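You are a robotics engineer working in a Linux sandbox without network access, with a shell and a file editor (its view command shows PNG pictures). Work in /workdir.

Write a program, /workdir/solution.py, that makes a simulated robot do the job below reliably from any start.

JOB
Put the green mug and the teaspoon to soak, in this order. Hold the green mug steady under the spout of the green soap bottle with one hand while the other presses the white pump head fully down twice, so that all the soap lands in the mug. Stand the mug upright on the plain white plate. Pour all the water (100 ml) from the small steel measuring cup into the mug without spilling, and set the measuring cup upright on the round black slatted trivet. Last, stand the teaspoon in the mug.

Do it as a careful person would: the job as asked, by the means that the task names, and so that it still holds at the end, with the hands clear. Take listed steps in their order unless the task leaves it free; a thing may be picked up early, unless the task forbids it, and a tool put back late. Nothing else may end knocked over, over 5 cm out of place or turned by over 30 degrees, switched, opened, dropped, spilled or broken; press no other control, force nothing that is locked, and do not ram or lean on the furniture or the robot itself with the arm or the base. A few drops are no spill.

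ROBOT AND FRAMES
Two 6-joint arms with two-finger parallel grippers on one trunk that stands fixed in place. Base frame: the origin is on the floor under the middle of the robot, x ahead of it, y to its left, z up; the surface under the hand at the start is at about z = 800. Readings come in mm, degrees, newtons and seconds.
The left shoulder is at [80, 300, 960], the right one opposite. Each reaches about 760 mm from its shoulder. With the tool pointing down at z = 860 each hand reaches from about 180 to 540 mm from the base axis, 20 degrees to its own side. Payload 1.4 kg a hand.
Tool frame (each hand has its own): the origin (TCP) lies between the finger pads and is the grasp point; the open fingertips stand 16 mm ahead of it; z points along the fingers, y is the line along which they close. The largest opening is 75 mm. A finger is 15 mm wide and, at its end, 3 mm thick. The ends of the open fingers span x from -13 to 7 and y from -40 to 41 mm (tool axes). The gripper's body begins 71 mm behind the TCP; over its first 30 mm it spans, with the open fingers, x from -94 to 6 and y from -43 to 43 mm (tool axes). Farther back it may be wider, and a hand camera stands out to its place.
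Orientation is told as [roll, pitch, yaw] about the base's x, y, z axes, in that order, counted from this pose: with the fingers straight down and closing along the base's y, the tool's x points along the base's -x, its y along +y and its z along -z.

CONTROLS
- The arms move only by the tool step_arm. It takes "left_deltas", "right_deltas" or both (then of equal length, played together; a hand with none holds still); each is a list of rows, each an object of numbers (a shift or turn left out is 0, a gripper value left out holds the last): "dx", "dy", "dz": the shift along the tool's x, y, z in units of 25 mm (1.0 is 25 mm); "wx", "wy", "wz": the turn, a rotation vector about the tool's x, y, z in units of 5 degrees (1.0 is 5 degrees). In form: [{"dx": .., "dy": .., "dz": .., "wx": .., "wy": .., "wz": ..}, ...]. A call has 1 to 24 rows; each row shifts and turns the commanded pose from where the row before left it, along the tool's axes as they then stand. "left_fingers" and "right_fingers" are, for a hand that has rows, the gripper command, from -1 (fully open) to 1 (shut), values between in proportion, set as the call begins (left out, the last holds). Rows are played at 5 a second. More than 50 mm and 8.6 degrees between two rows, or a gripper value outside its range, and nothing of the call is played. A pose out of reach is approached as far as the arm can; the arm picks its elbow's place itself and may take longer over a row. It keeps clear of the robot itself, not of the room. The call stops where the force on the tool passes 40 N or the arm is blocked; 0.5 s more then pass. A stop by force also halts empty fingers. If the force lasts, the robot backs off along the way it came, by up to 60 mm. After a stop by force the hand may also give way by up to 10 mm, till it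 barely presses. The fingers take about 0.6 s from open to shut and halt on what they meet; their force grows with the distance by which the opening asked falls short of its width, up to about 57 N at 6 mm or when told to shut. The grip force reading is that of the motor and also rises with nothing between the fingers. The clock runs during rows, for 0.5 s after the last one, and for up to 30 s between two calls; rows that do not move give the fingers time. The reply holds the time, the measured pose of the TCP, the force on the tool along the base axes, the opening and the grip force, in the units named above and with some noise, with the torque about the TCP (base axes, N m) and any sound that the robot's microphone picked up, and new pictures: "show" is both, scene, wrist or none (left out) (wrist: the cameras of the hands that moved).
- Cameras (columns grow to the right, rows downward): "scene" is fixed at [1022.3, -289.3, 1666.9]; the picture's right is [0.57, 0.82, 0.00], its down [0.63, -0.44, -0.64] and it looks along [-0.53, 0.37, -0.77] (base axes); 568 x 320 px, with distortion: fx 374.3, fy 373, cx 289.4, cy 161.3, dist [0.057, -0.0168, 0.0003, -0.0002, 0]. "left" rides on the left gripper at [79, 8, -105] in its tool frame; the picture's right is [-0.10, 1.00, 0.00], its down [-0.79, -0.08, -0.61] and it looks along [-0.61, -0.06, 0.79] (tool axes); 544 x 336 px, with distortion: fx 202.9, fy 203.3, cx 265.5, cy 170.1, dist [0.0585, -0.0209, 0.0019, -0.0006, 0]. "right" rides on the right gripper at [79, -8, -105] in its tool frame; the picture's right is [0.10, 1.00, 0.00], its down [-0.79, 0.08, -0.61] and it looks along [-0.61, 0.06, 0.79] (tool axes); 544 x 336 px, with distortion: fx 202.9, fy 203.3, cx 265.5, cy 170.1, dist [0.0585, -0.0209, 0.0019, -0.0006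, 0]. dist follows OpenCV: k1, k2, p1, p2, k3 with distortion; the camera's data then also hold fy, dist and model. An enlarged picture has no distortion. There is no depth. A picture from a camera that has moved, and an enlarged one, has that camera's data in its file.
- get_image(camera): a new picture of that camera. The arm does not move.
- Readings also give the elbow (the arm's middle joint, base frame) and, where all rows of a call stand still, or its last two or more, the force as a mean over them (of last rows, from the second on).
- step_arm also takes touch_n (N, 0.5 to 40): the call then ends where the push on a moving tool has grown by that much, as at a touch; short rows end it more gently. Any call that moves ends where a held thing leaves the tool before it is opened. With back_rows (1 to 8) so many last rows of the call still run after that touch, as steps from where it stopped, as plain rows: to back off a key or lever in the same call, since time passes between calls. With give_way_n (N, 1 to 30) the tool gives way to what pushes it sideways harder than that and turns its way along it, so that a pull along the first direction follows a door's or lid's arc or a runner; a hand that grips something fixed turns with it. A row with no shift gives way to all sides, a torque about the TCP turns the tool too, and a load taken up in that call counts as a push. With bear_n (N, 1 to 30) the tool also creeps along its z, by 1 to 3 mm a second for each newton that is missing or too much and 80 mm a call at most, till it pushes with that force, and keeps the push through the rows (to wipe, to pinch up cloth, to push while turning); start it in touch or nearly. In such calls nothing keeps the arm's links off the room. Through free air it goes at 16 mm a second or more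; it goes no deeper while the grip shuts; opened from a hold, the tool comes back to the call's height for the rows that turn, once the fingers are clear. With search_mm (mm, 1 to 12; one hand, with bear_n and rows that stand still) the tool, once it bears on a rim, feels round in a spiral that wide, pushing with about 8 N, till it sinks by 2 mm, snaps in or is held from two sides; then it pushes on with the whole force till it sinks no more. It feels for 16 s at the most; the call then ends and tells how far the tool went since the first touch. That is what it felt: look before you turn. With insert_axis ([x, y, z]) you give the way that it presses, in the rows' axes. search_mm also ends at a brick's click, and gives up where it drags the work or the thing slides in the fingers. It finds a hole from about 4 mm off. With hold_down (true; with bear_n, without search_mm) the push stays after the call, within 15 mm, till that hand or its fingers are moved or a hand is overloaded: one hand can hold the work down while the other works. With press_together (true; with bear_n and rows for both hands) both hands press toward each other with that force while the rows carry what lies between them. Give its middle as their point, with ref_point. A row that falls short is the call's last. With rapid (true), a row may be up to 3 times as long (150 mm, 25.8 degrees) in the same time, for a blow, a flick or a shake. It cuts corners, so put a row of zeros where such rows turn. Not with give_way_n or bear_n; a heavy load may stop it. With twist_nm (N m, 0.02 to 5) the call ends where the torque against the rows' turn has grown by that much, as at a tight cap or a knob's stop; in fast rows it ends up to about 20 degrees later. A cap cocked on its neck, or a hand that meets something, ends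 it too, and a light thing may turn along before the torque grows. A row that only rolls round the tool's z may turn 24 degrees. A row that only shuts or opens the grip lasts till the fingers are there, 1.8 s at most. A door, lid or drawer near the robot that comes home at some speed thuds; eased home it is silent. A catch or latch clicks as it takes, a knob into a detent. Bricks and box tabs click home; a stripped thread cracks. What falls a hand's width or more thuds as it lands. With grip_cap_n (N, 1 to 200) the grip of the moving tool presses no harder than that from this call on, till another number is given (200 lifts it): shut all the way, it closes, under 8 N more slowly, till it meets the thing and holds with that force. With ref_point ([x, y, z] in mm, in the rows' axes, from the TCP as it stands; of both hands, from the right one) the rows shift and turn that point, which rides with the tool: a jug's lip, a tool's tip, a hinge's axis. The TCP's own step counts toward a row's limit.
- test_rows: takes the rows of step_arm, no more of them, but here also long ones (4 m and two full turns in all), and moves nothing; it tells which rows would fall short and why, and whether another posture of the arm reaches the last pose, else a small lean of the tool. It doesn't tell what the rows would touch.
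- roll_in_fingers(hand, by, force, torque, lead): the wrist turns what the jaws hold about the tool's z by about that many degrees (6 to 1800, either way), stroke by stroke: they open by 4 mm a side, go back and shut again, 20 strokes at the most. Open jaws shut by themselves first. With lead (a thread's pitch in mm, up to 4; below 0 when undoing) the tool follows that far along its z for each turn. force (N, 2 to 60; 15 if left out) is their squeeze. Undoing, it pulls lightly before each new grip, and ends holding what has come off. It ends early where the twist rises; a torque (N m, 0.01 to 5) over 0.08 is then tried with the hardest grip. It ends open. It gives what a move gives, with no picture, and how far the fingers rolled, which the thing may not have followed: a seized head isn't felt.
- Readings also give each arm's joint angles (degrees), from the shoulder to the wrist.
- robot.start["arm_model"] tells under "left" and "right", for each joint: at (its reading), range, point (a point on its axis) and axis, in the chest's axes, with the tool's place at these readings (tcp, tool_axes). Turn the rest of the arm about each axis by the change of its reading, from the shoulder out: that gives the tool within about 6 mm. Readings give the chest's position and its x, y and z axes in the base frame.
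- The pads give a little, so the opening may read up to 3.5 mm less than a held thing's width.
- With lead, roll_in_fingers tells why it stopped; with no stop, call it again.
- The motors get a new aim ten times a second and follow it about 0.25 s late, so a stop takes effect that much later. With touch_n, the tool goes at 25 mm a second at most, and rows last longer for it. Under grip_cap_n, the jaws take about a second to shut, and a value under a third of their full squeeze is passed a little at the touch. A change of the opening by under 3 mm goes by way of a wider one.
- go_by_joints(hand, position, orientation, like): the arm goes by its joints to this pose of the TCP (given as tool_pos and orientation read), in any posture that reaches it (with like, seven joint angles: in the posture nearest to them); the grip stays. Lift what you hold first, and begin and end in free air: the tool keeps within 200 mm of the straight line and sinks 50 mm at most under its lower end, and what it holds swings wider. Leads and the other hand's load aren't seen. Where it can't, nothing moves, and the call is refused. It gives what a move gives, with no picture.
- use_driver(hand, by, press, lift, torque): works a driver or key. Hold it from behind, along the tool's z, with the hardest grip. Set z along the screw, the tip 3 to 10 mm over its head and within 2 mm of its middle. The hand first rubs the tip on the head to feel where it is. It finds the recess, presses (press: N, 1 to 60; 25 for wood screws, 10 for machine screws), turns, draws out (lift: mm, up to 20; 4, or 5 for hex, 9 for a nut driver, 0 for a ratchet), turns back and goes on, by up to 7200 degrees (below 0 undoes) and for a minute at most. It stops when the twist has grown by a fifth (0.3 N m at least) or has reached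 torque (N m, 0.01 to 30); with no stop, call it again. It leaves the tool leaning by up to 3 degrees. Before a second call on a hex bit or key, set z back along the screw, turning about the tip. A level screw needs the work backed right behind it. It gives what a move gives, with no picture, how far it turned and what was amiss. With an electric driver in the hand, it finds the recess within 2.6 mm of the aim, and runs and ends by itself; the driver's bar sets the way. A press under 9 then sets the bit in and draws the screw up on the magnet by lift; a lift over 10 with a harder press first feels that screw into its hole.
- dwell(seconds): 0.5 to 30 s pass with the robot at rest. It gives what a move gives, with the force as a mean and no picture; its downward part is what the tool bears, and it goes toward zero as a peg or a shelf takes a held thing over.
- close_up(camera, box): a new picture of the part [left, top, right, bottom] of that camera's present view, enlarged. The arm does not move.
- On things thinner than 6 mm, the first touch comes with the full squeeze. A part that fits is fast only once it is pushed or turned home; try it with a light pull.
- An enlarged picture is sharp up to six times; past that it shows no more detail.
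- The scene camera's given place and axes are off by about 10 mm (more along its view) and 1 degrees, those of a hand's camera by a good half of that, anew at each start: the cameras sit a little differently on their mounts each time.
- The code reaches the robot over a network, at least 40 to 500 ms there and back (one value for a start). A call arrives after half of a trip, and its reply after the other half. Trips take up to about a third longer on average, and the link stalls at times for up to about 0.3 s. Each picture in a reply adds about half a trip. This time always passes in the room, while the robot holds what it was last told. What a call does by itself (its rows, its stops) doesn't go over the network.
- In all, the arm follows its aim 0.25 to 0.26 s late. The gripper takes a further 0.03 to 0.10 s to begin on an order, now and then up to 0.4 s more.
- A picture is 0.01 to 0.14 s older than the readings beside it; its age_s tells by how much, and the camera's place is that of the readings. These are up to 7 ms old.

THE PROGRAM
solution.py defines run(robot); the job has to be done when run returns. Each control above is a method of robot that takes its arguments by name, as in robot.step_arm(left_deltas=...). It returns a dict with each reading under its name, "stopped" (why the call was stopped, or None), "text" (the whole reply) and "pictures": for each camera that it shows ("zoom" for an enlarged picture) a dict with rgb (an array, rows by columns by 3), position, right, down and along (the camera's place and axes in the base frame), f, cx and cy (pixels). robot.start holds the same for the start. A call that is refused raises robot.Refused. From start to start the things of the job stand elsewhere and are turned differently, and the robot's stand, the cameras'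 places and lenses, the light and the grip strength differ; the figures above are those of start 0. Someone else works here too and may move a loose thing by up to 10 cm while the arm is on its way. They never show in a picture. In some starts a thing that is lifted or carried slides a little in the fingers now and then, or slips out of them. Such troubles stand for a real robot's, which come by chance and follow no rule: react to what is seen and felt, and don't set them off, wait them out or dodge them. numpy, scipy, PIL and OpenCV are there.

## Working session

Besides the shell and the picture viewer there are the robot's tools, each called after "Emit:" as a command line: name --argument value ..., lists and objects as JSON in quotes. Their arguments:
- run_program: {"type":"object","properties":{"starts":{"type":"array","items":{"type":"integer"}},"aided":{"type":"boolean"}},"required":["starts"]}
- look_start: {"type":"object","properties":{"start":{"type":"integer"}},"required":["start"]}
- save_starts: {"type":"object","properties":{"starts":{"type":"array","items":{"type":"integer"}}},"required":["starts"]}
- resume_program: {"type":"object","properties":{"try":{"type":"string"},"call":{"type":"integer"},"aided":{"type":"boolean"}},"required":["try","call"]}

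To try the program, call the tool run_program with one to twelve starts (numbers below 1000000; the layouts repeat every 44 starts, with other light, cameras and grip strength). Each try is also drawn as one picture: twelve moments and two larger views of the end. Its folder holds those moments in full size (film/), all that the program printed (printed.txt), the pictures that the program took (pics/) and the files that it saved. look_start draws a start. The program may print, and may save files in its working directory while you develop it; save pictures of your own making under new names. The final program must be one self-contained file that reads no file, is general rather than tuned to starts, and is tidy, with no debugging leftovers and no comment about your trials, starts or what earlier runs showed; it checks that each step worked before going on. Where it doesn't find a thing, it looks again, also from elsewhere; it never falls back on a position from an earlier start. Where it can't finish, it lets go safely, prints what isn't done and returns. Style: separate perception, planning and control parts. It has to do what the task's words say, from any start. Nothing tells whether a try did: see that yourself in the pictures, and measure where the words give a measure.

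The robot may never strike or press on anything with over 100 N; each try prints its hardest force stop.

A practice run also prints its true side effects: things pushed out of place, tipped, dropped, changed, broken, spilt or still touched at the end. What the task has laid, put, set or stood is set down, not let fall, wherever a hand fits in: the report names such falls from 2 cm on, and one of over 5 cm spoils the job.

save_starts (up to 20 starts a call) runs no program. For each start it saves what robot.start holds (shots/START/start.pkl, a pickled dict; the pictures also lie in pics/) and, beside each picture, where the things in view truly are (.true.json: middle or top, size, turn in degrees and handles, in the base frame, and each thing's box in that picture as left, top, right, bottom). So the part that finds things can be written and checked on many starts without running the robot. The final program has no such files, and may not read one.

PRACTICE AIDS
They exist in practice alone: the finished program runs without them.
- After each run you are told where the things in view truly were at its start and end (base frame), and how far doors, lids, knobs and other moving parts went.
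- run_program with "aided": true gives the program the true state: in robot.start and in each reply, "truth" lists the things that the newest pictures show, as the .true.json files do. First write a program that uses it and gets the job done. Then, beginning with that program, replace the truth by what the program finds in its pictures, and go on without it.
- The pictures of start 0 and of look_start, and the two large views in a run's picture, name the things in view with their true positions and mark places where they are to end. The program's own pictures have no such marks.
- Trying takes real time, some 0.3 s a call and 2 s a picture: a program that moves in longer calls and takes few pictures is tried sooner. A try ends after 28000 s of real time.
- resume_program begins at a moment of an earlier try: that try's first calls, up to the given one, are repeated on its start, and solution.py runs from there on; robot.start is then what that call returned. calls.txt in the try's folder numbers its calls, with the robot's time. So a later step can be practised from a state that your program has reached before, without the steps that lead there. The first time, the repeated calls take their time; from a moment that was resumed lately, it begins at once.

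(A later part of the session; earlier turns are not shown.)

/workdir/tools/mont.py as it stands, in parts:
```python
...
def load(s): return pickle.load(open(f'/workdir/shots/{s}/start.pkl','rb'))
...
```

View /workdir/view/a.png

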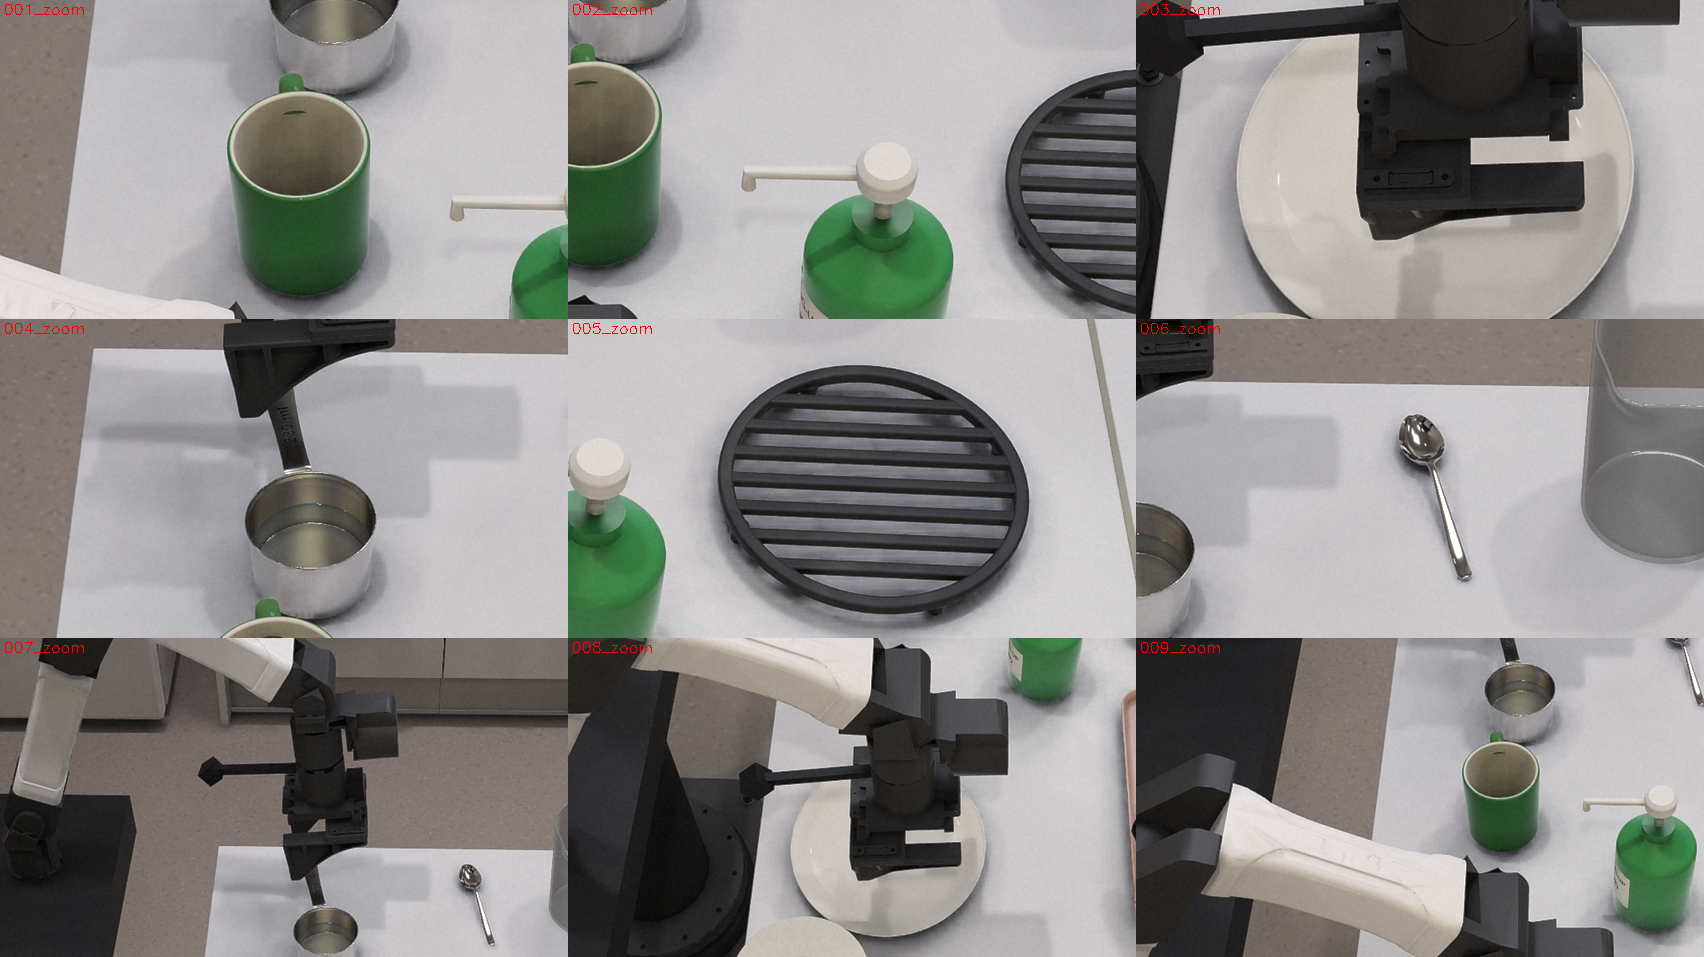

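View /workdir/runs/005_start21/film.png

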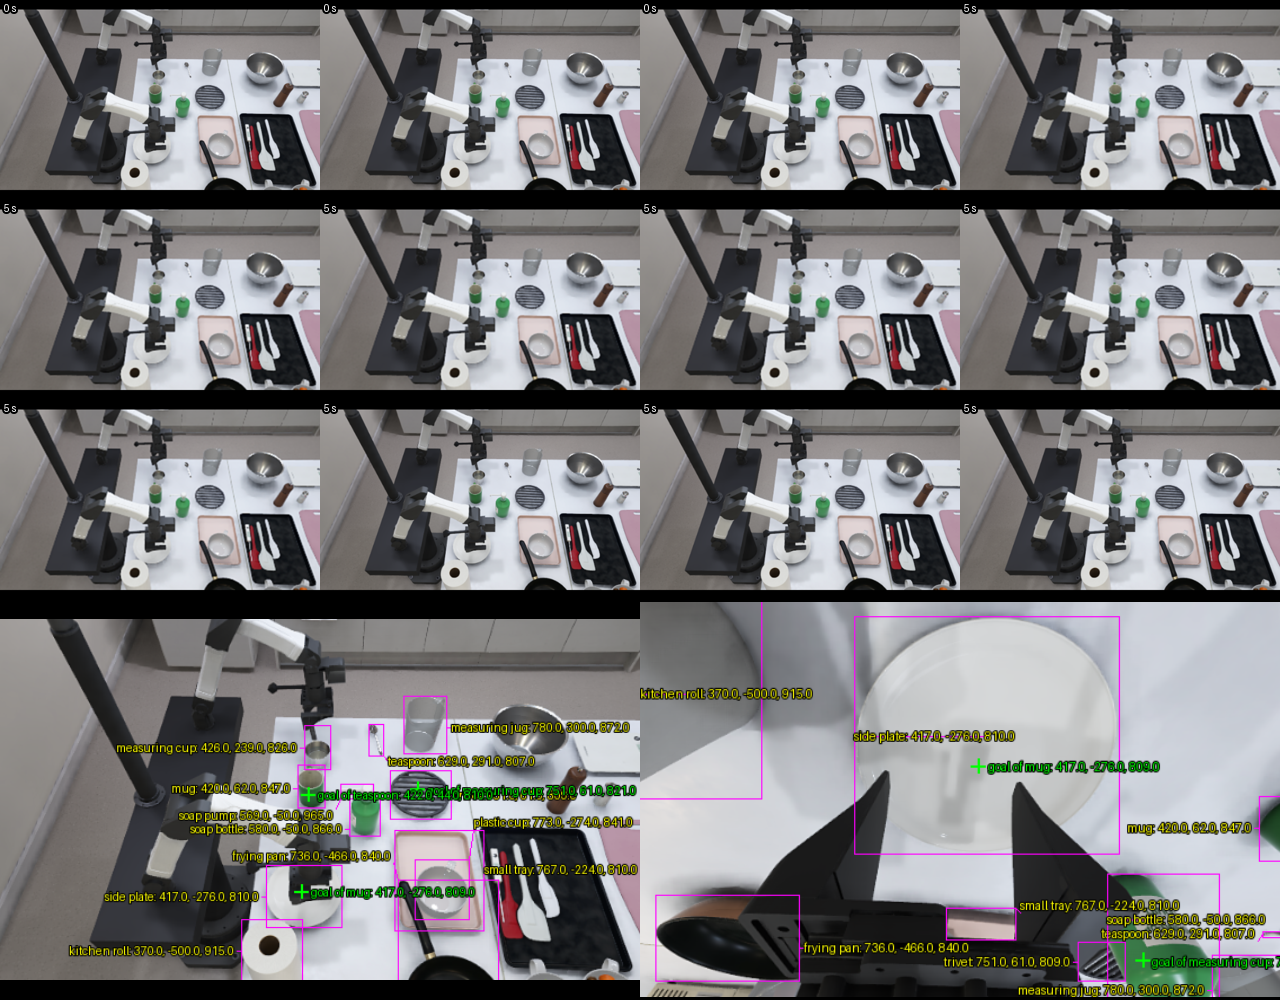

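```bash
cd /workdir; cat > tools/kin0.py <<'E'
import pickle,numpy as np
from scipy.spatial.transform import Rotation as Ro
np.set_printoptions(precision=2,suppress=True,linewidth=200)
for s in [0,1,2,3,5,23,29,31]:
    st=pickle.load(open(f'/workdir/shots/{s}/start.pkl','rb'))
    for side in ('left','right'):
        m=st['arm_model'][side]
        P=np.array(m['point']);A=np.array(m['axis']);at=np.array(m['at'])
        tcp=np.array(m['tcp']);R=np.array(m['tool_axes']).T
        # bring to q=[0,0,0,90,90,90,0]
        ref=np.array([0,0,0,90,90,90,0.])
        for j in range(7):
            if j==2: continue
            r=Ro.from_rotvec(A[j]/np.linalg.norm(A[j])*np.radians(ref[j]-at[j])).as_matrix()
            for k in range(j+1,7): P[k]=P[j]+r@(P[k]-P[j]);A[k]=r@A[k]
            tcp=P[j]+r@(tcp-P[j]);R=r@R
        if s<2: print(s,side,P[[0,1,3,4,5,6]].ravel(),tcp,R.ravel(),A[[0,1,3,4,5,6]].ravel())
        print(s,side,st[side+'_tool_pos'],st[side+'_orientation'],st[side+'_joint angles'],tcp, st['pictures'][side]['f'],st['pictures'][side]['rgb'].shape,st['pictures']['scene']['rgb'].shape)
import json
print('dist from left/right axis')
for s in range(44):
    d={}
    for ss in (s,s+44):
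      for c in ('scene','left','right'):
        try:
          for x in json.load(open(f'/workdir/shots/{ss}/pics/000_{c}.true.json'))['things']: d[x['name']]=x
        except Exception: pass
    o=f'{s:2d} '
    for n in ['mug','soap pump','side plate','measuring cup','trivet','teaspoon']:
        c=np.array(d[n]['handles'][0] if n=='soap pump' else d[n]['centre'])
        o+=f"{n[-4:]} {np.hypot(c[0]-60,c[1]-300):4.0f}/{np.hypot(c[0]-60,c[1]+300):4.0f} "
    print(o)
E
python3 tools/kin0.py
```

```text
0 left [ 60.   300.   -40.9   80.   299.99   0.    80.   300.   264.04 324.99 299.95 323.99 364.46 300.03 250.02 324.99 300.02 214.69] [280.96 300.01  83.66] [-1. -0.  0. -0.  1. -0. -0. -0. -1.] [ 0.  0. -1. -0.  1.  0. -0.  1. -0. -0.  1. -0.  1.  0.  0. -0.  0.  1.]
0 left [397.3, 299.0, 884.6] [0.1, -0.1, -0.6] [0.2, 26.7, 0.0, 93.3, 59.9, 90.1, -0.4] [280.96 300.01  83.66] 202.9 (336, 544, 3) (320, 568, 3)
0 right [  60.   -300.    -40.9    80.   -299.93    0.     79.98 -299.99  263.95  325.01 -299.93  323.98  364.57 -300.    250.02  324.99 -300.03  214.67] [ 281.02 -299.99   83.69] [-1.  0.  0.  0.  1.  0. -0.  0. -1.] [ 0.  0.  1.  0.  1.  0.  0.  1.  0.  0.  1. -0. -1.  0. -0.  0.  0. -1.]
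0 right [496.2, -298.6, 871.0] [0.3, 0.4, 0.4] [0.1, 52.6, 0.0, 53.3, 74.5, 89.7, -0.3] [ 281.02 -299.99   83.69] 202.9 (336, 544, 3) (320, 568, 3)
1 left [ 60.   300.   -40.9   80.   300.01   0.    79.98 299.96 263.99 324.98 299.92 324.02 364.53 300.03 250.02 324.96 300.02 214.71] [280.97 299.98  83.74] [-1.  0.  0.  0.  1.  0. -0.  0. -1.] [ 0.  0. -1.  0.  1.  0.  0.  1.  0.  0.  1.  0.  1. -0.  0. -0. -0.  1.]
1 left [398.3, 300.7, 885.7] [-0.3, -0.4, 0.0] [-0.3, 26.6, 0.0, 93.3, 59.7, 89.7, -0.2] [280.97 299.98  83.74] 202.9 (336, 544, 3) (320, 568, 3)
1 right [  60.   -300.    -40.9    80.   -299.93    0.     80.01 -300.02  264.01  324.96 -299.98  324.03  364.49 -299.94  250.01  325.02 -299.95  214.72] [ 280.95 -300.02   83.67] [-1.  0. -0.  0.  1. -0.  0. -0. -1.] [ 0.  0.  1. -0.  1.  0. -0.  1. -0. -0.  1. -0. -1. -0.  0. -0. -0. -1.]
1 right [399.2, -302.1, 875.2] [-0.2, -0.6, 0.1] [-0.2, 27.3, 0.0, 94.6, 57.5, 90.2, -0.3] [ 280.95 -300.02   83.67] 202.9 (336, 544, 3) (320, 568, 3)
2 left [399.2, 300.3, 886.2] [-0.6, -0.6, 0.0] [-0.3, 26.6, 0.0, 93.1, 59.7, 89.4, -0.3] [280.97 299.96  83.77] 202.9 (336, 544, 3) (320, 568, 3)
2 right [397.5, -298.8, 884.5] [0.4, -0.1, 0.4] [0.1, 26.7, 0.0, 93.4, 59.8, 89.6, -0.3] [ 281.   -299.97   83.69] 202.9 (336, 544, 3) (320, 568, 3)
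3 left [397.7, 297.6, 885.4] [-0.3, -0.2, -0.6] [0.3, 26.6, 0.0, 93.3, 59.9, 89.7, -0.3] [281.07 300.03  83.75] 202.9 (336, 544, 3) (320, 568, 3)
3 right [394.0, -299.0, 884.7] [0.4, 0.7, 0.3] [0.0, 26.8, 0.0, 93.4, 60.6, 89.6, -0.3] [ 281.02 -300.06   83.69] 202.9 (336, 544, 3) (320, 568, 3)
5 left [397.4, 300.2, 886.5] [0.4, -0.2, -0.4] [0.2, 26.6, 0.0, 93.0, 60.2, 90.4, -0.2] [280.95 299.93  83.66] 202.9 (336, 544, 3) (320, 568, 3)
5 right [398.2, -300.2, 885.2] [0.4, -0.4, 0.1] [-0.2, 26.6, 0.0, 93.3, 59.7, 89.6, -0.3] [ 281.01 -299.98   83.67] 202.9 (336, 544, 3) (320, 568, 3)
23 left [394.7, 300.1, 889.4] [0.3, 0.6, -0.4] [0.2, 26.5, 0.0, 92.7, 61.4, 90.3, -0.3] [281.02 300.    83.73] 202.9 (336, 544, 3) (320, 568, 3)
23 right [380.1, -409.1, 884.4] [-0.5, -0.4, -0.1] [-16.5, 26.1, 0.0, 94.2, 59.2, 90.4, -16.4] [ 280.94 -300.03   83.64] 202.9 (336, 544, 3) (320, 568, 3)
29 left [398.2, 300.1, 884.4] [0.5, -0.3, -0.4] [0.2, 26.8, 0.0, 93.3, 59.7, 90.5, -0.2] [280.97 299.97  83.71] 202.9 (336, 544, 3) (320, 568, 3)
29 right [167.4, -534.3, 887.8] [-1.1, -0.2, -0.3] [-56.9, 4.6, 0.0, 121.3, 53.1, 90.5, -56.6] [ 281.04 -299.92   83.75] 202.9 (336, 544, 3) (320, 568, 3)
31 left [396.7, 299.9, 887.1] [0.5, 0.0, -0.5] [0.3, 26.6, 0.0, 93.0, 60.4, 90.5, -0.3] [280.96 299.98  83.7 ] 202.9 (336, 544, 3) (320, 568, 3)
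31 right [379.9, -408.0, 886.1] [-0.4, -0.4, -0.2] [-16.5, 25.9, 0.0, 94.2, 59.4, 90.2, -16.3] [ 281.05 -299.97   83.7 ] 202.9 (336, 544, 3) (320, 568, 3)
dist from left/right axis
 0 mug  496/ 563 pump  622/ 669 late  633/ 416  cup  449/ 663 ivet  720/ 857 poon  582/ 754 
 1 mug  606/ 258 pump  723/ 473 late  820/ 321  cup  355/ 420 ivet  807/ 683 poon  570/ 629 
 2 mug  685/ 618 pump  745/ 789 late  865/ 714  cup  469/ 622 ivet  713/ 897 poon  475/ 761 
 3 mug  418/ 520 pump  600/ 600 late  630/ 353  cup  418/ 715 ivet  719/ 808 poon  558/ 847 
 4 mug  675/ 522 pump  771/ 760 late  931/ 708  cup  513/ 514 ivet  722/ 856 poon  522/ 664 
 5 mug  675/ 413 pump  794/ 520 late  848/ 372  cup  477/ 412 ivet  862/ 725 poon  639/ 573 
 6 mug  397/ 533 pump  557/ 656 late  540/ 434  cup  369/ 765 ivet  721/ 887 poon  561/ 822 
 7 mug  480/ 548 pump  622/ 669 late  658/ 503  cup  380/ 651 ivet  720/ 857 poon  574/ 751 
 8 mug  540/ 380 pump  721/ 530 late  806/ 350  cup  399/ 564 ivet  811/ 733 poon  542/ 669 
 9 mug  581/ 320 pump  721/ 530 late  790/ 361  cup  578/ 534 ivet  812/ 731 poon  538/ 653 
10 mug  492/ 466 pump  600/ 600 late  658/ 360  cup  404/ 645 ivet  730/ 810 poon  539/ 874 
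11 mug  567/ 292 pump  723/ 473 late  813/ 351  cup  440/ 583 ivet  783/ 657 poon  595/ 495 
12 mug  545/ 350 pump  651/ 493 late  735/ 325  cup  410/ 513 ivet  729/ 694 poon  515/ 654 
13 mug  575/ 272 pump  653/ 432 late  774/ 345  cup  284/ 441 ivet  757/ 689 poon  473/ 521 
14 mug  549/ 282 pump  653/ 432 late  771/ 302  cup  448/ 450 ivet  769/ 688 poon  449/ 663 
15 mug  415/ 524 pump  600/ 600 late  624/ 342  cup  335/ 643 ivet  703/ 774 poon  551/ 833 
16 mug  578/ 337 pump  723/ 473 late  797/ 323  cup  469/ 483 ivet  824/ 708 poon  678/ 578 
17 mug  450/ 511 pump  622/ 669 late  658/ 503  cup  447/ 734 ivet  720/ 857 poon  609/ 901 
18 mug  543/ 318 pump  721/ 530 late  791/ 374  cup  471/ 421 ivet  792/ 714 poon  512/ 685 
19 mug  447/ 530 pump  532/ 586 late  552/ 321  cup  291/ 599 ivet  695/ 844 poon  489/ 679 
20 mug  609/ 303 pump  723/ 473 late  790/ 343  cup  414/ 429 ivet  818/ 701 poon  543/ 571 
21 mug  432/ 511 pump  627/ 577 late  678/ 358  cup  371/ 652 ivet  731/ 780 poon  569/ 820 
22 mug  465/ 517 pump  600/ 600 late  630/ 335  cup  460/ 632 ivet  682/ 788 poon  529/ 807 
23 mug  329/ 572 pump  530/ 721 late  477/ 451  cup  385/ 813 ivet  692/ 941 poon  602/1017 
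24 mug  476/ 446 pump  586/ 532 late  610/ 339  cup  408/ 523 ivet  707/ 759 poon  451/ 751 
25 mug  431/ 481 pump  600/ 600 late  611/ 343  cup  352/ 658 ivet  714/ 782 poon  503/ 823 
26 mug  460/ 512 pump  600/ 600 late  636/ 389  cup  382/ 748 ivet  714/ 803 poon  537/ 740 
27 mug  715/ 545 pump  771/ 760 late  929/ 719  cup  463/ 518 ivet  722/ 856 poon  517/ 706 
28 mug  641/ 555 pump  745/ 789 late  872/ 706  cup  425/ 581 ivet  717/ 910 poon  575/ 745 
29 mug  630/ 323 pump  723/ 473 late  844/ 331  cup  418/ 364 ivet  795/ 688 poon  621/ 515 
30 mug  560/ 303 pump  724/ 474 late  815/ 326  cup  408/ 413 ivet  829/ 708 poon  642/ 559 
31 mug  367/ 549 pump  530/ 721 late  488/ 406  cup  321/ 737 ivet  698/ 941 poon  520/ 816 
32 mug  523/ 551 pump  622/ 669 late  638/ 422  cup  411/ 644 ivet  720/ 857 poon  561/ 821 
33 mug  499/ 394 pump  651/ 493 late  756/ 333  cup  352/ 513 ivet  757/ 716 poon  580/ 560 
34 mug  550/ 322 pump  651/ 493 late  753/ 383  cup  367/ 516 ivet  726/ 704 poon  500/ 719 
35 mug  733/ 527 pump  802/ 736 late  995/ 730  cup  482/ 431 ivet  772/ 873 poon  521/ 603 
36 mug  433/ 587 pump  557/ 656 late  523/ 373  cup  356/ 721 ivet  729/ 893 poon  543/ 880 
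37 mug  537/ 327 pump  651/ 493 late  744/ 296  cup  281/ 504 ivet  758/ 728 poon  542/ 617 
38 mug  400/ 562 pump  557/ 656 late  534/ 416  cup  357/ 671 ivet  714/ 866 poon  531/ 807 
39 mug  526/ 257 pump  653/ 432 late  810/ 315  cup  462/ 449 ivet  744/ 636 poon  437/ 638 
40 mug  596/ 375 pump  721/ 530 late  794/ 338  cup  450/ 422 ivet  795/ 721 poon  566/ 720 
41 mug  564/ 399 pump  723/ 473 late  805/ 347  cup  373/ 435 ivet  815/ 676 poon  533/ 625 
42 mug  705/ 605 pump  771/ 760 late  943/ 723  cup  609/ 625 ivet  722/ 856 poon  419/ 666 
43 mug  371/ 507 pump  532/ 586 late  562/ 310  cup  346/ 778 ivet  678/ 800 poon  503/ 864 
```

```bash
cd /workdir; mkdir -p exp; cat > exp/kin.py <<'E'
import numpy as np
from scipy.spatial.transform import Rotation as Ro
R0=np.diag([-1.,1,-1])
def rot(v): return Ro.from_rotvec(np.radians(v)).as_matrix()
def rv(R): return np.degrees(Ro.from_matrix(R).as_rotvec())
def Rx(a): return rot([a,0,0])
def Ry(a): return rot([0,a,0])
def Rz(a): return rot([0,0,a])
def T(R,p):
    M=np.eye(4);M[:3,:3]=R;M[:3,3]=p;return M
def read_pose(r,s):
    return T(Ro.from_euler('xyz',r[s+'_orientation'],degrees=True).as_matrix()@R0,r[s+'_tool_pos'])
SG={'left':1,'right':-1}
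L1=264.;L2=np.hypot(245,60);A2=np.degrees(np.arctan2(60,245))
# q = (yaw, shoulder, elbow, pitch, side, roll), same signs for both arms
def q_of(r,s):
    a=r[s+'_joint angles'];g=SG[s]
    return np.array([-g*a[0],a[1],a[3],a[4],g*(a[5]-90),g*a[6]])
def frames(q,s):
    M=T(Rz(q[0]),[60,300*SG[s],960]);F=[M]
    M=M@T(Ry(q[1]),[20,0,0]);F.append(M)
    M=M@T(Ry(q[2]-90),[0,0,264]);F.append(M)
    M=M@T(Ry(q[3]-90),[245,0,60]);F.append(M)
    M=M@T(np.eye(3),[0,0,0])
    return F
def fk(q,s):
    M=T(Rz(q[0]),[60,300*SG[s],960])@T(Ry(q[1]),[20,0,0])@T(Ry(q[2]-90),[0,0,264])@T(Ry(q[3]-90),[245,0,60])
    return M@T(Rx(q[4]),[0,0,-74])@T(Rz(q[5]),[0,0,0])@T(R0,[-44,0,-166.3])
def ik(M,s):
    R=M[:3,:3];W=M[:3,3]-R@[44,0,166.3]-[60,300*SG[s],960]
    yaw=np.degrees(np.arctan2(W[1],W[0]));Rl=Rz(-yaw)@R@R0
    p,sd,ro=Ro.from_matrix(Rl).as_euler('YXZ',degrees=True)
    r=np.hypot(W[0],W[1])-20+74*np.sin(np.radians(p));z=W[2]+74*np.cos(np.radians(p))
    d=np.hypot(r,z);c=(d*d-L1*L1-L2*L2)/(2*L1*L2)
    if abs(c)>1: return None
    e=np.degrees(np.arccos(c))
    sh=np.degrees(np.arctan2(r,z)-np.arctan2(L2*np.sin(np.radians(e)),L1+L2*c))
    el=e+A2
    return np.array([yaw,sh,el,p+180-sh-el,sd,ro])
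def tool(p,yaw=0,tilt=0,roll=0,side=0):
    return T(Rz(yaw)@Ry(-tilt)@Rx(side)@Rz(roll)@R0,p)
def rows_between(A,B):
    D=np.linalg.inv(A)@B;w=rv(D[:3,:3])/5;d=D[:3,3]/25
    return dict(dx=d[0],dy=d[1],dz=d[2],wx=w[0],wy=w[1],wz=w[2])
if __name__=='__main__':
    import pickle
    np.set_printoptions(precision=2,suppress=True,linewidth=200)
    for n in (0,23,29):
        st=pickle.load(open(f'/workdir/shots/{n}/start.pkl','rb'))
        for s in SG:
            q=q_of(st,s);M=read_pose(st,s);F=fk(q,s)
            print(q,ik(M,s),F[:3,3]-M[:3,3],rv(F[:3,:3].T@M[:3,:3]))
E
python3 exp/kin.py
cat > solution.py <<'E'
import sys; sys.path.insert(0,'/workdir/exp')
from kin import *
import pickle,time
np.set_printoptions(precision=1,suppress=True,linewidth=200)
def run(robot):
    log=[robot.start]
    last=[robot.start]
    cmd={s:read_pose(robot.start,s) for s in SG}
    def go(s,M,show='none',**kw):
        qa=ik(cmd[s],s);qb=ik(M,s)
        n=1
        while True:
            P=[fk(qa+(qb-qa)*(i/n),s) for i in range(n+1)]
            rows=[rows_between(a,b) for a,b in zip(P,P[1:])]
            if all(np.linalg.norm([r['dx'],r['dy'],r['dz']])<1.4 and np.linalg.norm([r['wx'],r['wy'],r['wz']])<1.5 for r in rows): break
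            n+=1
        for i in range(0,n,24):
            t0=time.time()
            r=robot.step_arm(**{s+'_deltas':rows[i:i+24]},show=show if i+24>=n else 'none',**kw)
        cmd[s]=M
        m=read_pose(r,s)
        print(s,n,'t %.1f real %.1f'%(r['clock'],time.time()-t0),'dp',m[:3,3]-M[:3,3],'dq',ik(m,s)-qb,'F',r[s+'_contact_force'],r['stopped'])
        r['cmd']=M;r['side']=s
        log.append(r)
        return r
    for s in SG:
        M=cmd[s].copy();M[2,3]=1080;go(s,M)
    s='left'
    for k in range(3): r=go(s,cmd[s])
    print(r['text'])
    for M in [tool([450,200,1050],-15,0),tool([450,200,1050],-15,30),tool([450,200,1050],-15,30,60),tool([450,200,1050],-15,30,-60),tool([600,100,1000],-20,45),tool([700,100,1000],-20,70),tool([700,100,1000],-20,70,90),tool([500,100,1050],-20,20,0,30),tool([500,100,1050],-20,20,0,-30),tool([400,100,1000],-30,0),tool([400,100,1002],-30,0),tool([400,100,1004],-30,0),tool([400,100,1006],-30,0),tool([400,100,1008],-30,0),tool([400,100,1010],-30,0),tool([400,102,1010],-30,0),tool([400,104,1010],-30,0),tool([400,106,1010],-30,0),tool([400,108,1010],-30,0)]:
        go(s,M,show='wrist')
    pickle.dump(log,open('log.pkl','wb'))
E
```

```text
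[-0.2 26.7 93.3 59.9  0.1 -0.4] [-0.26 26.74 93.32 59.84  0.1  -0.34] [-0.08  0.42  0.34] [ 0. -0. -0.]
[ 0.1 52.6 53.3 74.5  0.3  0.3] [ 0.1  52.63 53.23 74.54  0.3   0.3 ] [-0.09  0.   -0.05] [0. 0. 0.]
[-0.2 26.5 92.7 61.4  0.3 -0.3] [-0.16 26.55 92.6  61.45  0.3  -0.24] [-0.28 -0.17 -0.11] [-0.  -0.  -0.1]
[-16.5  26.1  94.2  59.2  -0.4  16.4] [-16.53  26.11  94.25  59.11  -0.37  16.43] [-0.03  0.13  0.31] [-0.02 -0.03  0.  ]
[-0.2 26.8 93.3 59.7  0.5 -0.2] [-0.25 26.75 93.31 59.63  0.5  -0.15] [-0.27  0.33 -0.16] [ 0.  -0.1 -0. ]
[-56.9   4.6 121.3  53.1  -0.5  56.6] [-56.89   4.59 121.28  53.1   -0.44  56.6 ] [-0.25  0.01 -0.07] [-0.01 -0.07 -0.  ]
```

Emit:
run_program --starts '[21]'

```text
start 21: the program crashed; ended at 7 s after 5 calls; force stops 0; side effects: none; picture: runs/006_start21/film.png
truly, at the start (base frame, mm): mug middle [420.0, 62.0, 847.0], turned 97.0 degrees; soap pump middle [569.0, -50.0, 965.0], slid to -0.0 (shut 0.0, open 13.0); side plate middle [417.0, -276.0, 810.0], turned -165.0 degrees; measuring cup middle [426.0, 239.0, 826.0], turned 103.0 degrees; trivet middle [751.0, 61.0, 809.0], turned 178.0 degrees; teaspoon middle [629.0, 291.0, 807.0], turned 102.0 degrees; kitchen roll middle [370.0, -500.0, 915.0], turned 90.0 degrees; soap bottle middle [580.0, -50.0, 866.0], turned 0.0 degrees; plastic cup middle [773.0, -274.0, 841.0], turned 65.0 degrees; measuring jug middle [780.0, 300.0, 872.0], turned 50.0 degrees; small tray middle [767.0, -224.0, 810.0], turned 90.0 degrees; frying pan middle [736.0, -466.0, 840.0], turned 109.0 degrees
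truly, at the end (base frame, mm): mug middle [420.0, 62.0, 847.0], turned 97.0 degrees; soap pump middle [569.0, -50.0, 965.0], slid to -0.0 (shut 0.0, open 13.0); side plate middle [417.0, -276.0, 810.0], turned -165.0 degrees; measuring cup middle [426.0, 239.0, 826.0], turned 103.0 degrees; trivet middle [751.0, 61.0, 809.0], turned 178.0 degrees; teaspoon middle [629.0, 291.0, 807.0], turned 102.0 degrees; kitchen roll middle [370.0, -500.0, 915.0], turned 90.0 degrees; soap bottle middle [580.0, -50.0, 866.0], turned 0.0 degrees; measuring jug middle [780.0, 300.0, 872.0], turned 50.0 degrees; plastic cup middle [773.0, -274.0, 841.0], turned 65.0 degrees; small tray middle [767.0, -224.0, 810.0], turned 90.0 degrees; frying pan middle [736.0, -466.0, 840.0], turned 109.0 degrees
truly, parts that move: soap pump slides from 0 (shut) to 13 (open) mm: -0 at the start, -0 to -0 on the way, -0 at the end
left 7 t 1.5 real 1.4 dp [ 23.7   1.4 -85.5] dq [  0.2  -5.3  29.9 -25.   -0.1  -0.1] F [-6.4, -0.5, -3.4] None
right 7 t 3.4 real 1.6 dp [ 22.9  -0.2 -80.6] dq [ -0.   -5.6  29.3 -24.2   0.   -0.1] F [2.7, 0.8, 1.7] None
left 1 t 4.4 real 1.0 dp [ 23.7   1.  -85.4] dq [  0.2  -5.3  29.8 -24.9  -0.1  -0.2] F [-3.4, -0.2, -1.2] None
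left 1 t 5.5 real 1.0 dp [ 23.7   1.  -85.4] dq [  0.2  -5.3  29.8 -24.9  -0.1  -0.2] F [-2.6, -0.5, -1.3] None
left 1 t 6.6 real 1.1 dp [ 23.7   1.  -85.4] dq [  0.2  -5.3  29.8 -24.9  -0.1  -0.2] F [-1.5, 0.3, -1.2] None
clock: 6.6
left_tool_pos: [418.1, 301.1, 994.6]
left_orientation: [-0.5, 0.2, -0.1]
left_contact_force: [-1.5, 0.3, -1.2]
left_mean force: [-2.86, 0.01, -1.4]
left_torque: [-0.03, -0.04, 0.04]
left_gripper_width: 75.1
left_grip_force: 0.1
left_joint angles: [-0.3, 30.8, 0.0, 61.9, 87.4, 89.5, -0.4]
left_elbow: [215.0, 301.1, 1187.0]
right_tool_pos: [420.7, -300.4, 999.2]
right_orientation: [-0.3, -0.7, 0.3]
right_contact_force: [-0.5, -0.6, -0.5]
right_mean force: [-1.83, 0.38, -0.56]
right_torque: [-0.02, 0.0, -0.02]
right_gripper_width: 75.1
right_grip_force: 0.1
right_joint angles: [0.1, 30.8, 0.0, 60.8, 87.7, 90.3, -0.3]
right_elbow: [215.1, -300.0, 1187.0]
left joints allow a turn about the tool's z of: [120.0, -120.0]
chest position: [-0.0, -0.0, 959.9]
chest axes: [[1.0, 0.0, 0.0], [0.0, 1.0, 0.0], [0.0, 0.0, 1.0]]
Traceback (most recent call last):
  File "solution.py", line 32, in run
    go(s,M,show='wrist')
    ~~^^^^^^^^^^^^^^^^^^
  File "solution.py", line 13, in go
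    P=[fk(qa+(qb-qa)*(i/n),s) for i in range(n+1)]
              ~~^~~
TypeError: unsupported operand type(s) for -: 'NoneType' and 'float'
```

```bash
cd /workdir; cat > exp/mv.py <<'E'
from kin import *
import pickle,time
np.set_printoptions(precision=1,suppress=True,linewidth=200)
LO=np.array([-140,-85,16,-86,-86,-116]);HI=np.array([140,116,173,86,86,116])
def ok(q): return q is not None and (q>LO).all() and (q<HI).all()
class Mv:
    def __init__(s,robot):
        s.robot=robot;s.log=[robot.start];s.cmd={k:read_pose(robot.start,k) for k in SG};s.out=open('out.txt','w');s.r=robot.start
    def p(s,*a): print(*a,file=s.out,flush=True)
    def rec(s,r,**kw):
        r=dict(r);r.update(kw);s.log.append(r);return r
    def go(me,s,M,show='none',lin=False,step=1.4,**kw):
        qa=ik(me.cmd[s],s);qb=ik(M,s)
        if not ok(qb): me.p('unreachable',M[:3,3],qb);return None
        n=1;A=me.cmd[s]
        while True:
            if lin:
                w=rv(A[:3,:3].T@M[:3,:3]);P=[T(A[:3,:3]@rot(w*i/n),A[:3,3]+(M[:3,3]-A[:3,3])*i/n) for i in range(n+1)]
            else: P=[fk(qa+(qb-qa)*(i/n),s) for i in range(n+1)]
            rows=[rows_between(a,b) for a,b in zip(P,P[1:])]
            if all(np.linalg.norm([r['dx'],r['dy'],r['dz']])<step and np.linalg.norm([r['wx'],r['wy'],r['wz']])<1.5 for r in rows): break
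            n+=1
        t0=time.time()
        for i in range(0,n,24):
            r=me.robot.step_arm(**{s+'_deltas':rows[i:i+24]},show=show if i+24>=n else 'none',**kw)
        me.cmd[s]=M
        m=read_pose(r,s)
        me.p(len(me.log),s,n,'t %.1f real %.1f'%(r['clock'],time.time()-t0),'p',m[:3,3],'dp',m[:3,3]-M[:3,3],'dq',ik(m,s)-qb,'F',r[s+'_contact_force'],'w',r[s+'_gripper_width'],r[s+'_grip_force'],r['stopped'] or '')
        me.r=me.rec(r,cmd=M,side=s)
        return me.r
    def zoom(me,p,half=47,cam='scene'):
        sc=me.robot.start['pictures']['scene']
        d=np.array(p)-sc['position']; z=d@sc['along']
        u,v=sc['cx']+sc['f']*(d@sc['right'])/z, sc['cy']+sc['f']*(d@sc['down'])/z
        h=half*320/568
        u=np.clip(u,half,568-half);v=np.clip(v,h,320-h)
        return me.rec(me.robot.close_up(camera='scene',box=[int(u-half),int(v-h),int(u+half),int(v+h)]))
    def done(s): pickle.dump(s.log,open('log.pkl','wb'))
E
cat > solution.py <<'E'
import sys; sys.path.insert(0,'/workdir/exp')
from mv import *
def run(robot):
    m=Mv(robot)
    tr={t['name']:np.array(t['centre']) for t in robot.start['truth']}
    for s in SG:
        M=m.cmd[s].copy();M[2,3]=980;m.go(s,M,lin=True)
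    m.go('right',tool([330,-300,1100],0,40))
    s='left'
    rng=np.random.default_rng(1)
    n=0;poses=[]
    tgt=np.array([560,60,830.])
    while n<36:
        q=np.array([rng.uniform(-60,0),rng.uniform(-20,80),rng.uniform(25,130),rng.uniform(-20,85),rng.uniform(-45,45),rng.uniform(-110,110)])
        M=fk(q,s);c=M[:3,:3]@[79,8,-105]+M[:3,3]
        d=tgt-c;d/=np.linalg.norm(d)
        if M[2,3]<1030 or c[2]<1040 or c[2]>1200 or M[2,2]>-0.3 or M[1,3]<-80 or M[0,3]<250: continue
        if d@(M[:3,:3]@[-0.35,0,0.93])<0.93: continue
        poses.append(q);n+=1
    cur=ik(m.cmd[s],s)
    m.go(s,tool([400,200,1080],-10,35))
    while poses:
        i=np.argmin([np.abs((q-cur)*[2,2,2,1,1,1]).max() for q in poses]);cur=poses.pop(i)
        m.go(s,fk(cur,s),show='wrist')
    m.go(s,tool([400,200,1080],-10,35))
    for z,y in [(1000,100),(1002,100),(1004,100),(1006,100),(1008,100),(1010,100),(1008,100),(1006,100),(1004,100),(1002,100),(1000,100),(1000,102),(1000,104),(1000,106),(1000,108),(1000,106),(1000,104),(1000,102),(1000,100)]:
        m.go(s,tool([400,y,z],-30,15))
    m.done()
E
```

```text
(no output)
```

Emit:
run_program --starts '[21,3]' --aided true

```text
start 21: the program ran to its end; ended at 103 s after 60 calls; force stops 0; side effects: none; picture: runs/007_start21/film.png
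truly, at the start (base frame, mm): mug middle [420.0, 62.0, 847.0], turned 97.0 degrees; soap pump middle [569.0, -50.0, 965.0], slid to -0.0 (shut 0.0, open 13.0); side plate middle [417.0, -276.0, 810.0], turned -165.0 degrees; measuring cup middle [426.0, 239.0, 826.0], turned 103.0 degrees; trivet middle [751.0, 61.0, 809.0], turned 178.0 degrees; teaspoon middle [629.0, 291.0, 807.0], turned 102.0 degrees; kitchen roll middle [370.0, -500.0, 915.0], turned 90.0 degrees; soap bottle middle [580.0, -50.0, 866.0], turned 0.0 degrees; plastic cup middle [773.0, -274.0, 841.0], turned 65.0 degrees; measuring jug middle [780.0, 300.0, 872.0], turned 50.0 degrees; small tray middle [767.0, -224.0, 810.0], turned 90.0 degrees; frying pan middle [736.0, -466.0, 840.0], turned 109.0 degrees
truly, at the end (base frame, mm): mug middle [420.0, 62.0, 847.0], turned 97.0 degrees; soap pump middle [569.0, -50.0, 965.0], slid to -0.0 (shut 0.0, open 13.0); side plate middle [417.0, -276.0, 810.0], turned -165.0 degrees; measuring cup middle [426.0, 239.0, 826.0], turned 103.0 degrees; trivet middle [751.0, 61.0, 809.0], turned 178.0 degrees; teaspoon middle [629.0, 291.0, 807.0], turned 102.0 degrees; kitchen roll middle [370.0, -500.0, 915.0], turned 90.0 degrees; soap bottle middle [580.0, -50.0, 866.0], turned 0.0 degrees; measuring jug middle [780.0, 300.0, 872.0], turned 50.0 degrees
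truly, parts that move: soap pump slides from 0 (shut) to 13 (open) mm: -0 at the start, -0 to -0 on the way, -0 at the end

start 3: the program ran to its end; ended at 83 s after 60 calls; force stops 0; side effects: none; picture: runs/007_start3/film.png
truly, at the start (base frame, mm): mug middle [415.0, 80.0, 847.0], turned 176.0 degrees; soap pump middle [569.0, 0.0, 965.0], slid to -0.0 (shut 0.0, open 13.0); side plate middle [405.0, -227.0, 810.0], turned 114.0 degrees; measuring cup middle [478.0, 280.0, 826.0], turned 94.0 degrees; trivet middle [754.0, 113.0, 809.0], turned -75.0 degrees; teaspoon middle [617.0, 338.0, 807.0], turned 61.0 degrees; kitchen roll middle [370.0, -450.0, 915.0], turned 90.0 degrees; soap bottle middle [580.0, 0.0, 866.0], turned 0.0 degrees; measuring jug middle [780.0, 350.0, 872.0], turned 50.0 degrees; plastic cup middle [773.0, -224.0, 841.0], turned 65.0 degrees; small tray middle [767.0, -174.0, 810.0], turned 90.0 degrees; frying pan middle [736.0, -416.0, 840.0], turned 109.0 degrees
truly, at the end (base frame, mm): mug middle [415.0, 80.0, 847.0], turned 176.0 degrees; soap pump middle [569.0, 0.0, 965.0], slid to -0.0 (shut 0.0, open 13.0); side plate middle [405.0, -227.0, 810.0], turned 114.0 degrees; measuring cup middle [478.0, 280.0, 826.0], turned 94.0 degrees; trivet middle [754.0, 113.0, 809.0], turned -75.0 degrees; teaspoon middle [617.0, 338.0, 807.0], turned 61.0 degrees; kitchen roll middle [370.0, -450.0, 915.0], turned 90.0 degrees; soap bottle middle [580.0, 0.0, 866.0], turned 0.0 degrees
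truly, parts that move: soap pump slides from 0 (shut) to 13 (open) mm: -0 at the start, -0 to -0 on the way, -0 at the end
```

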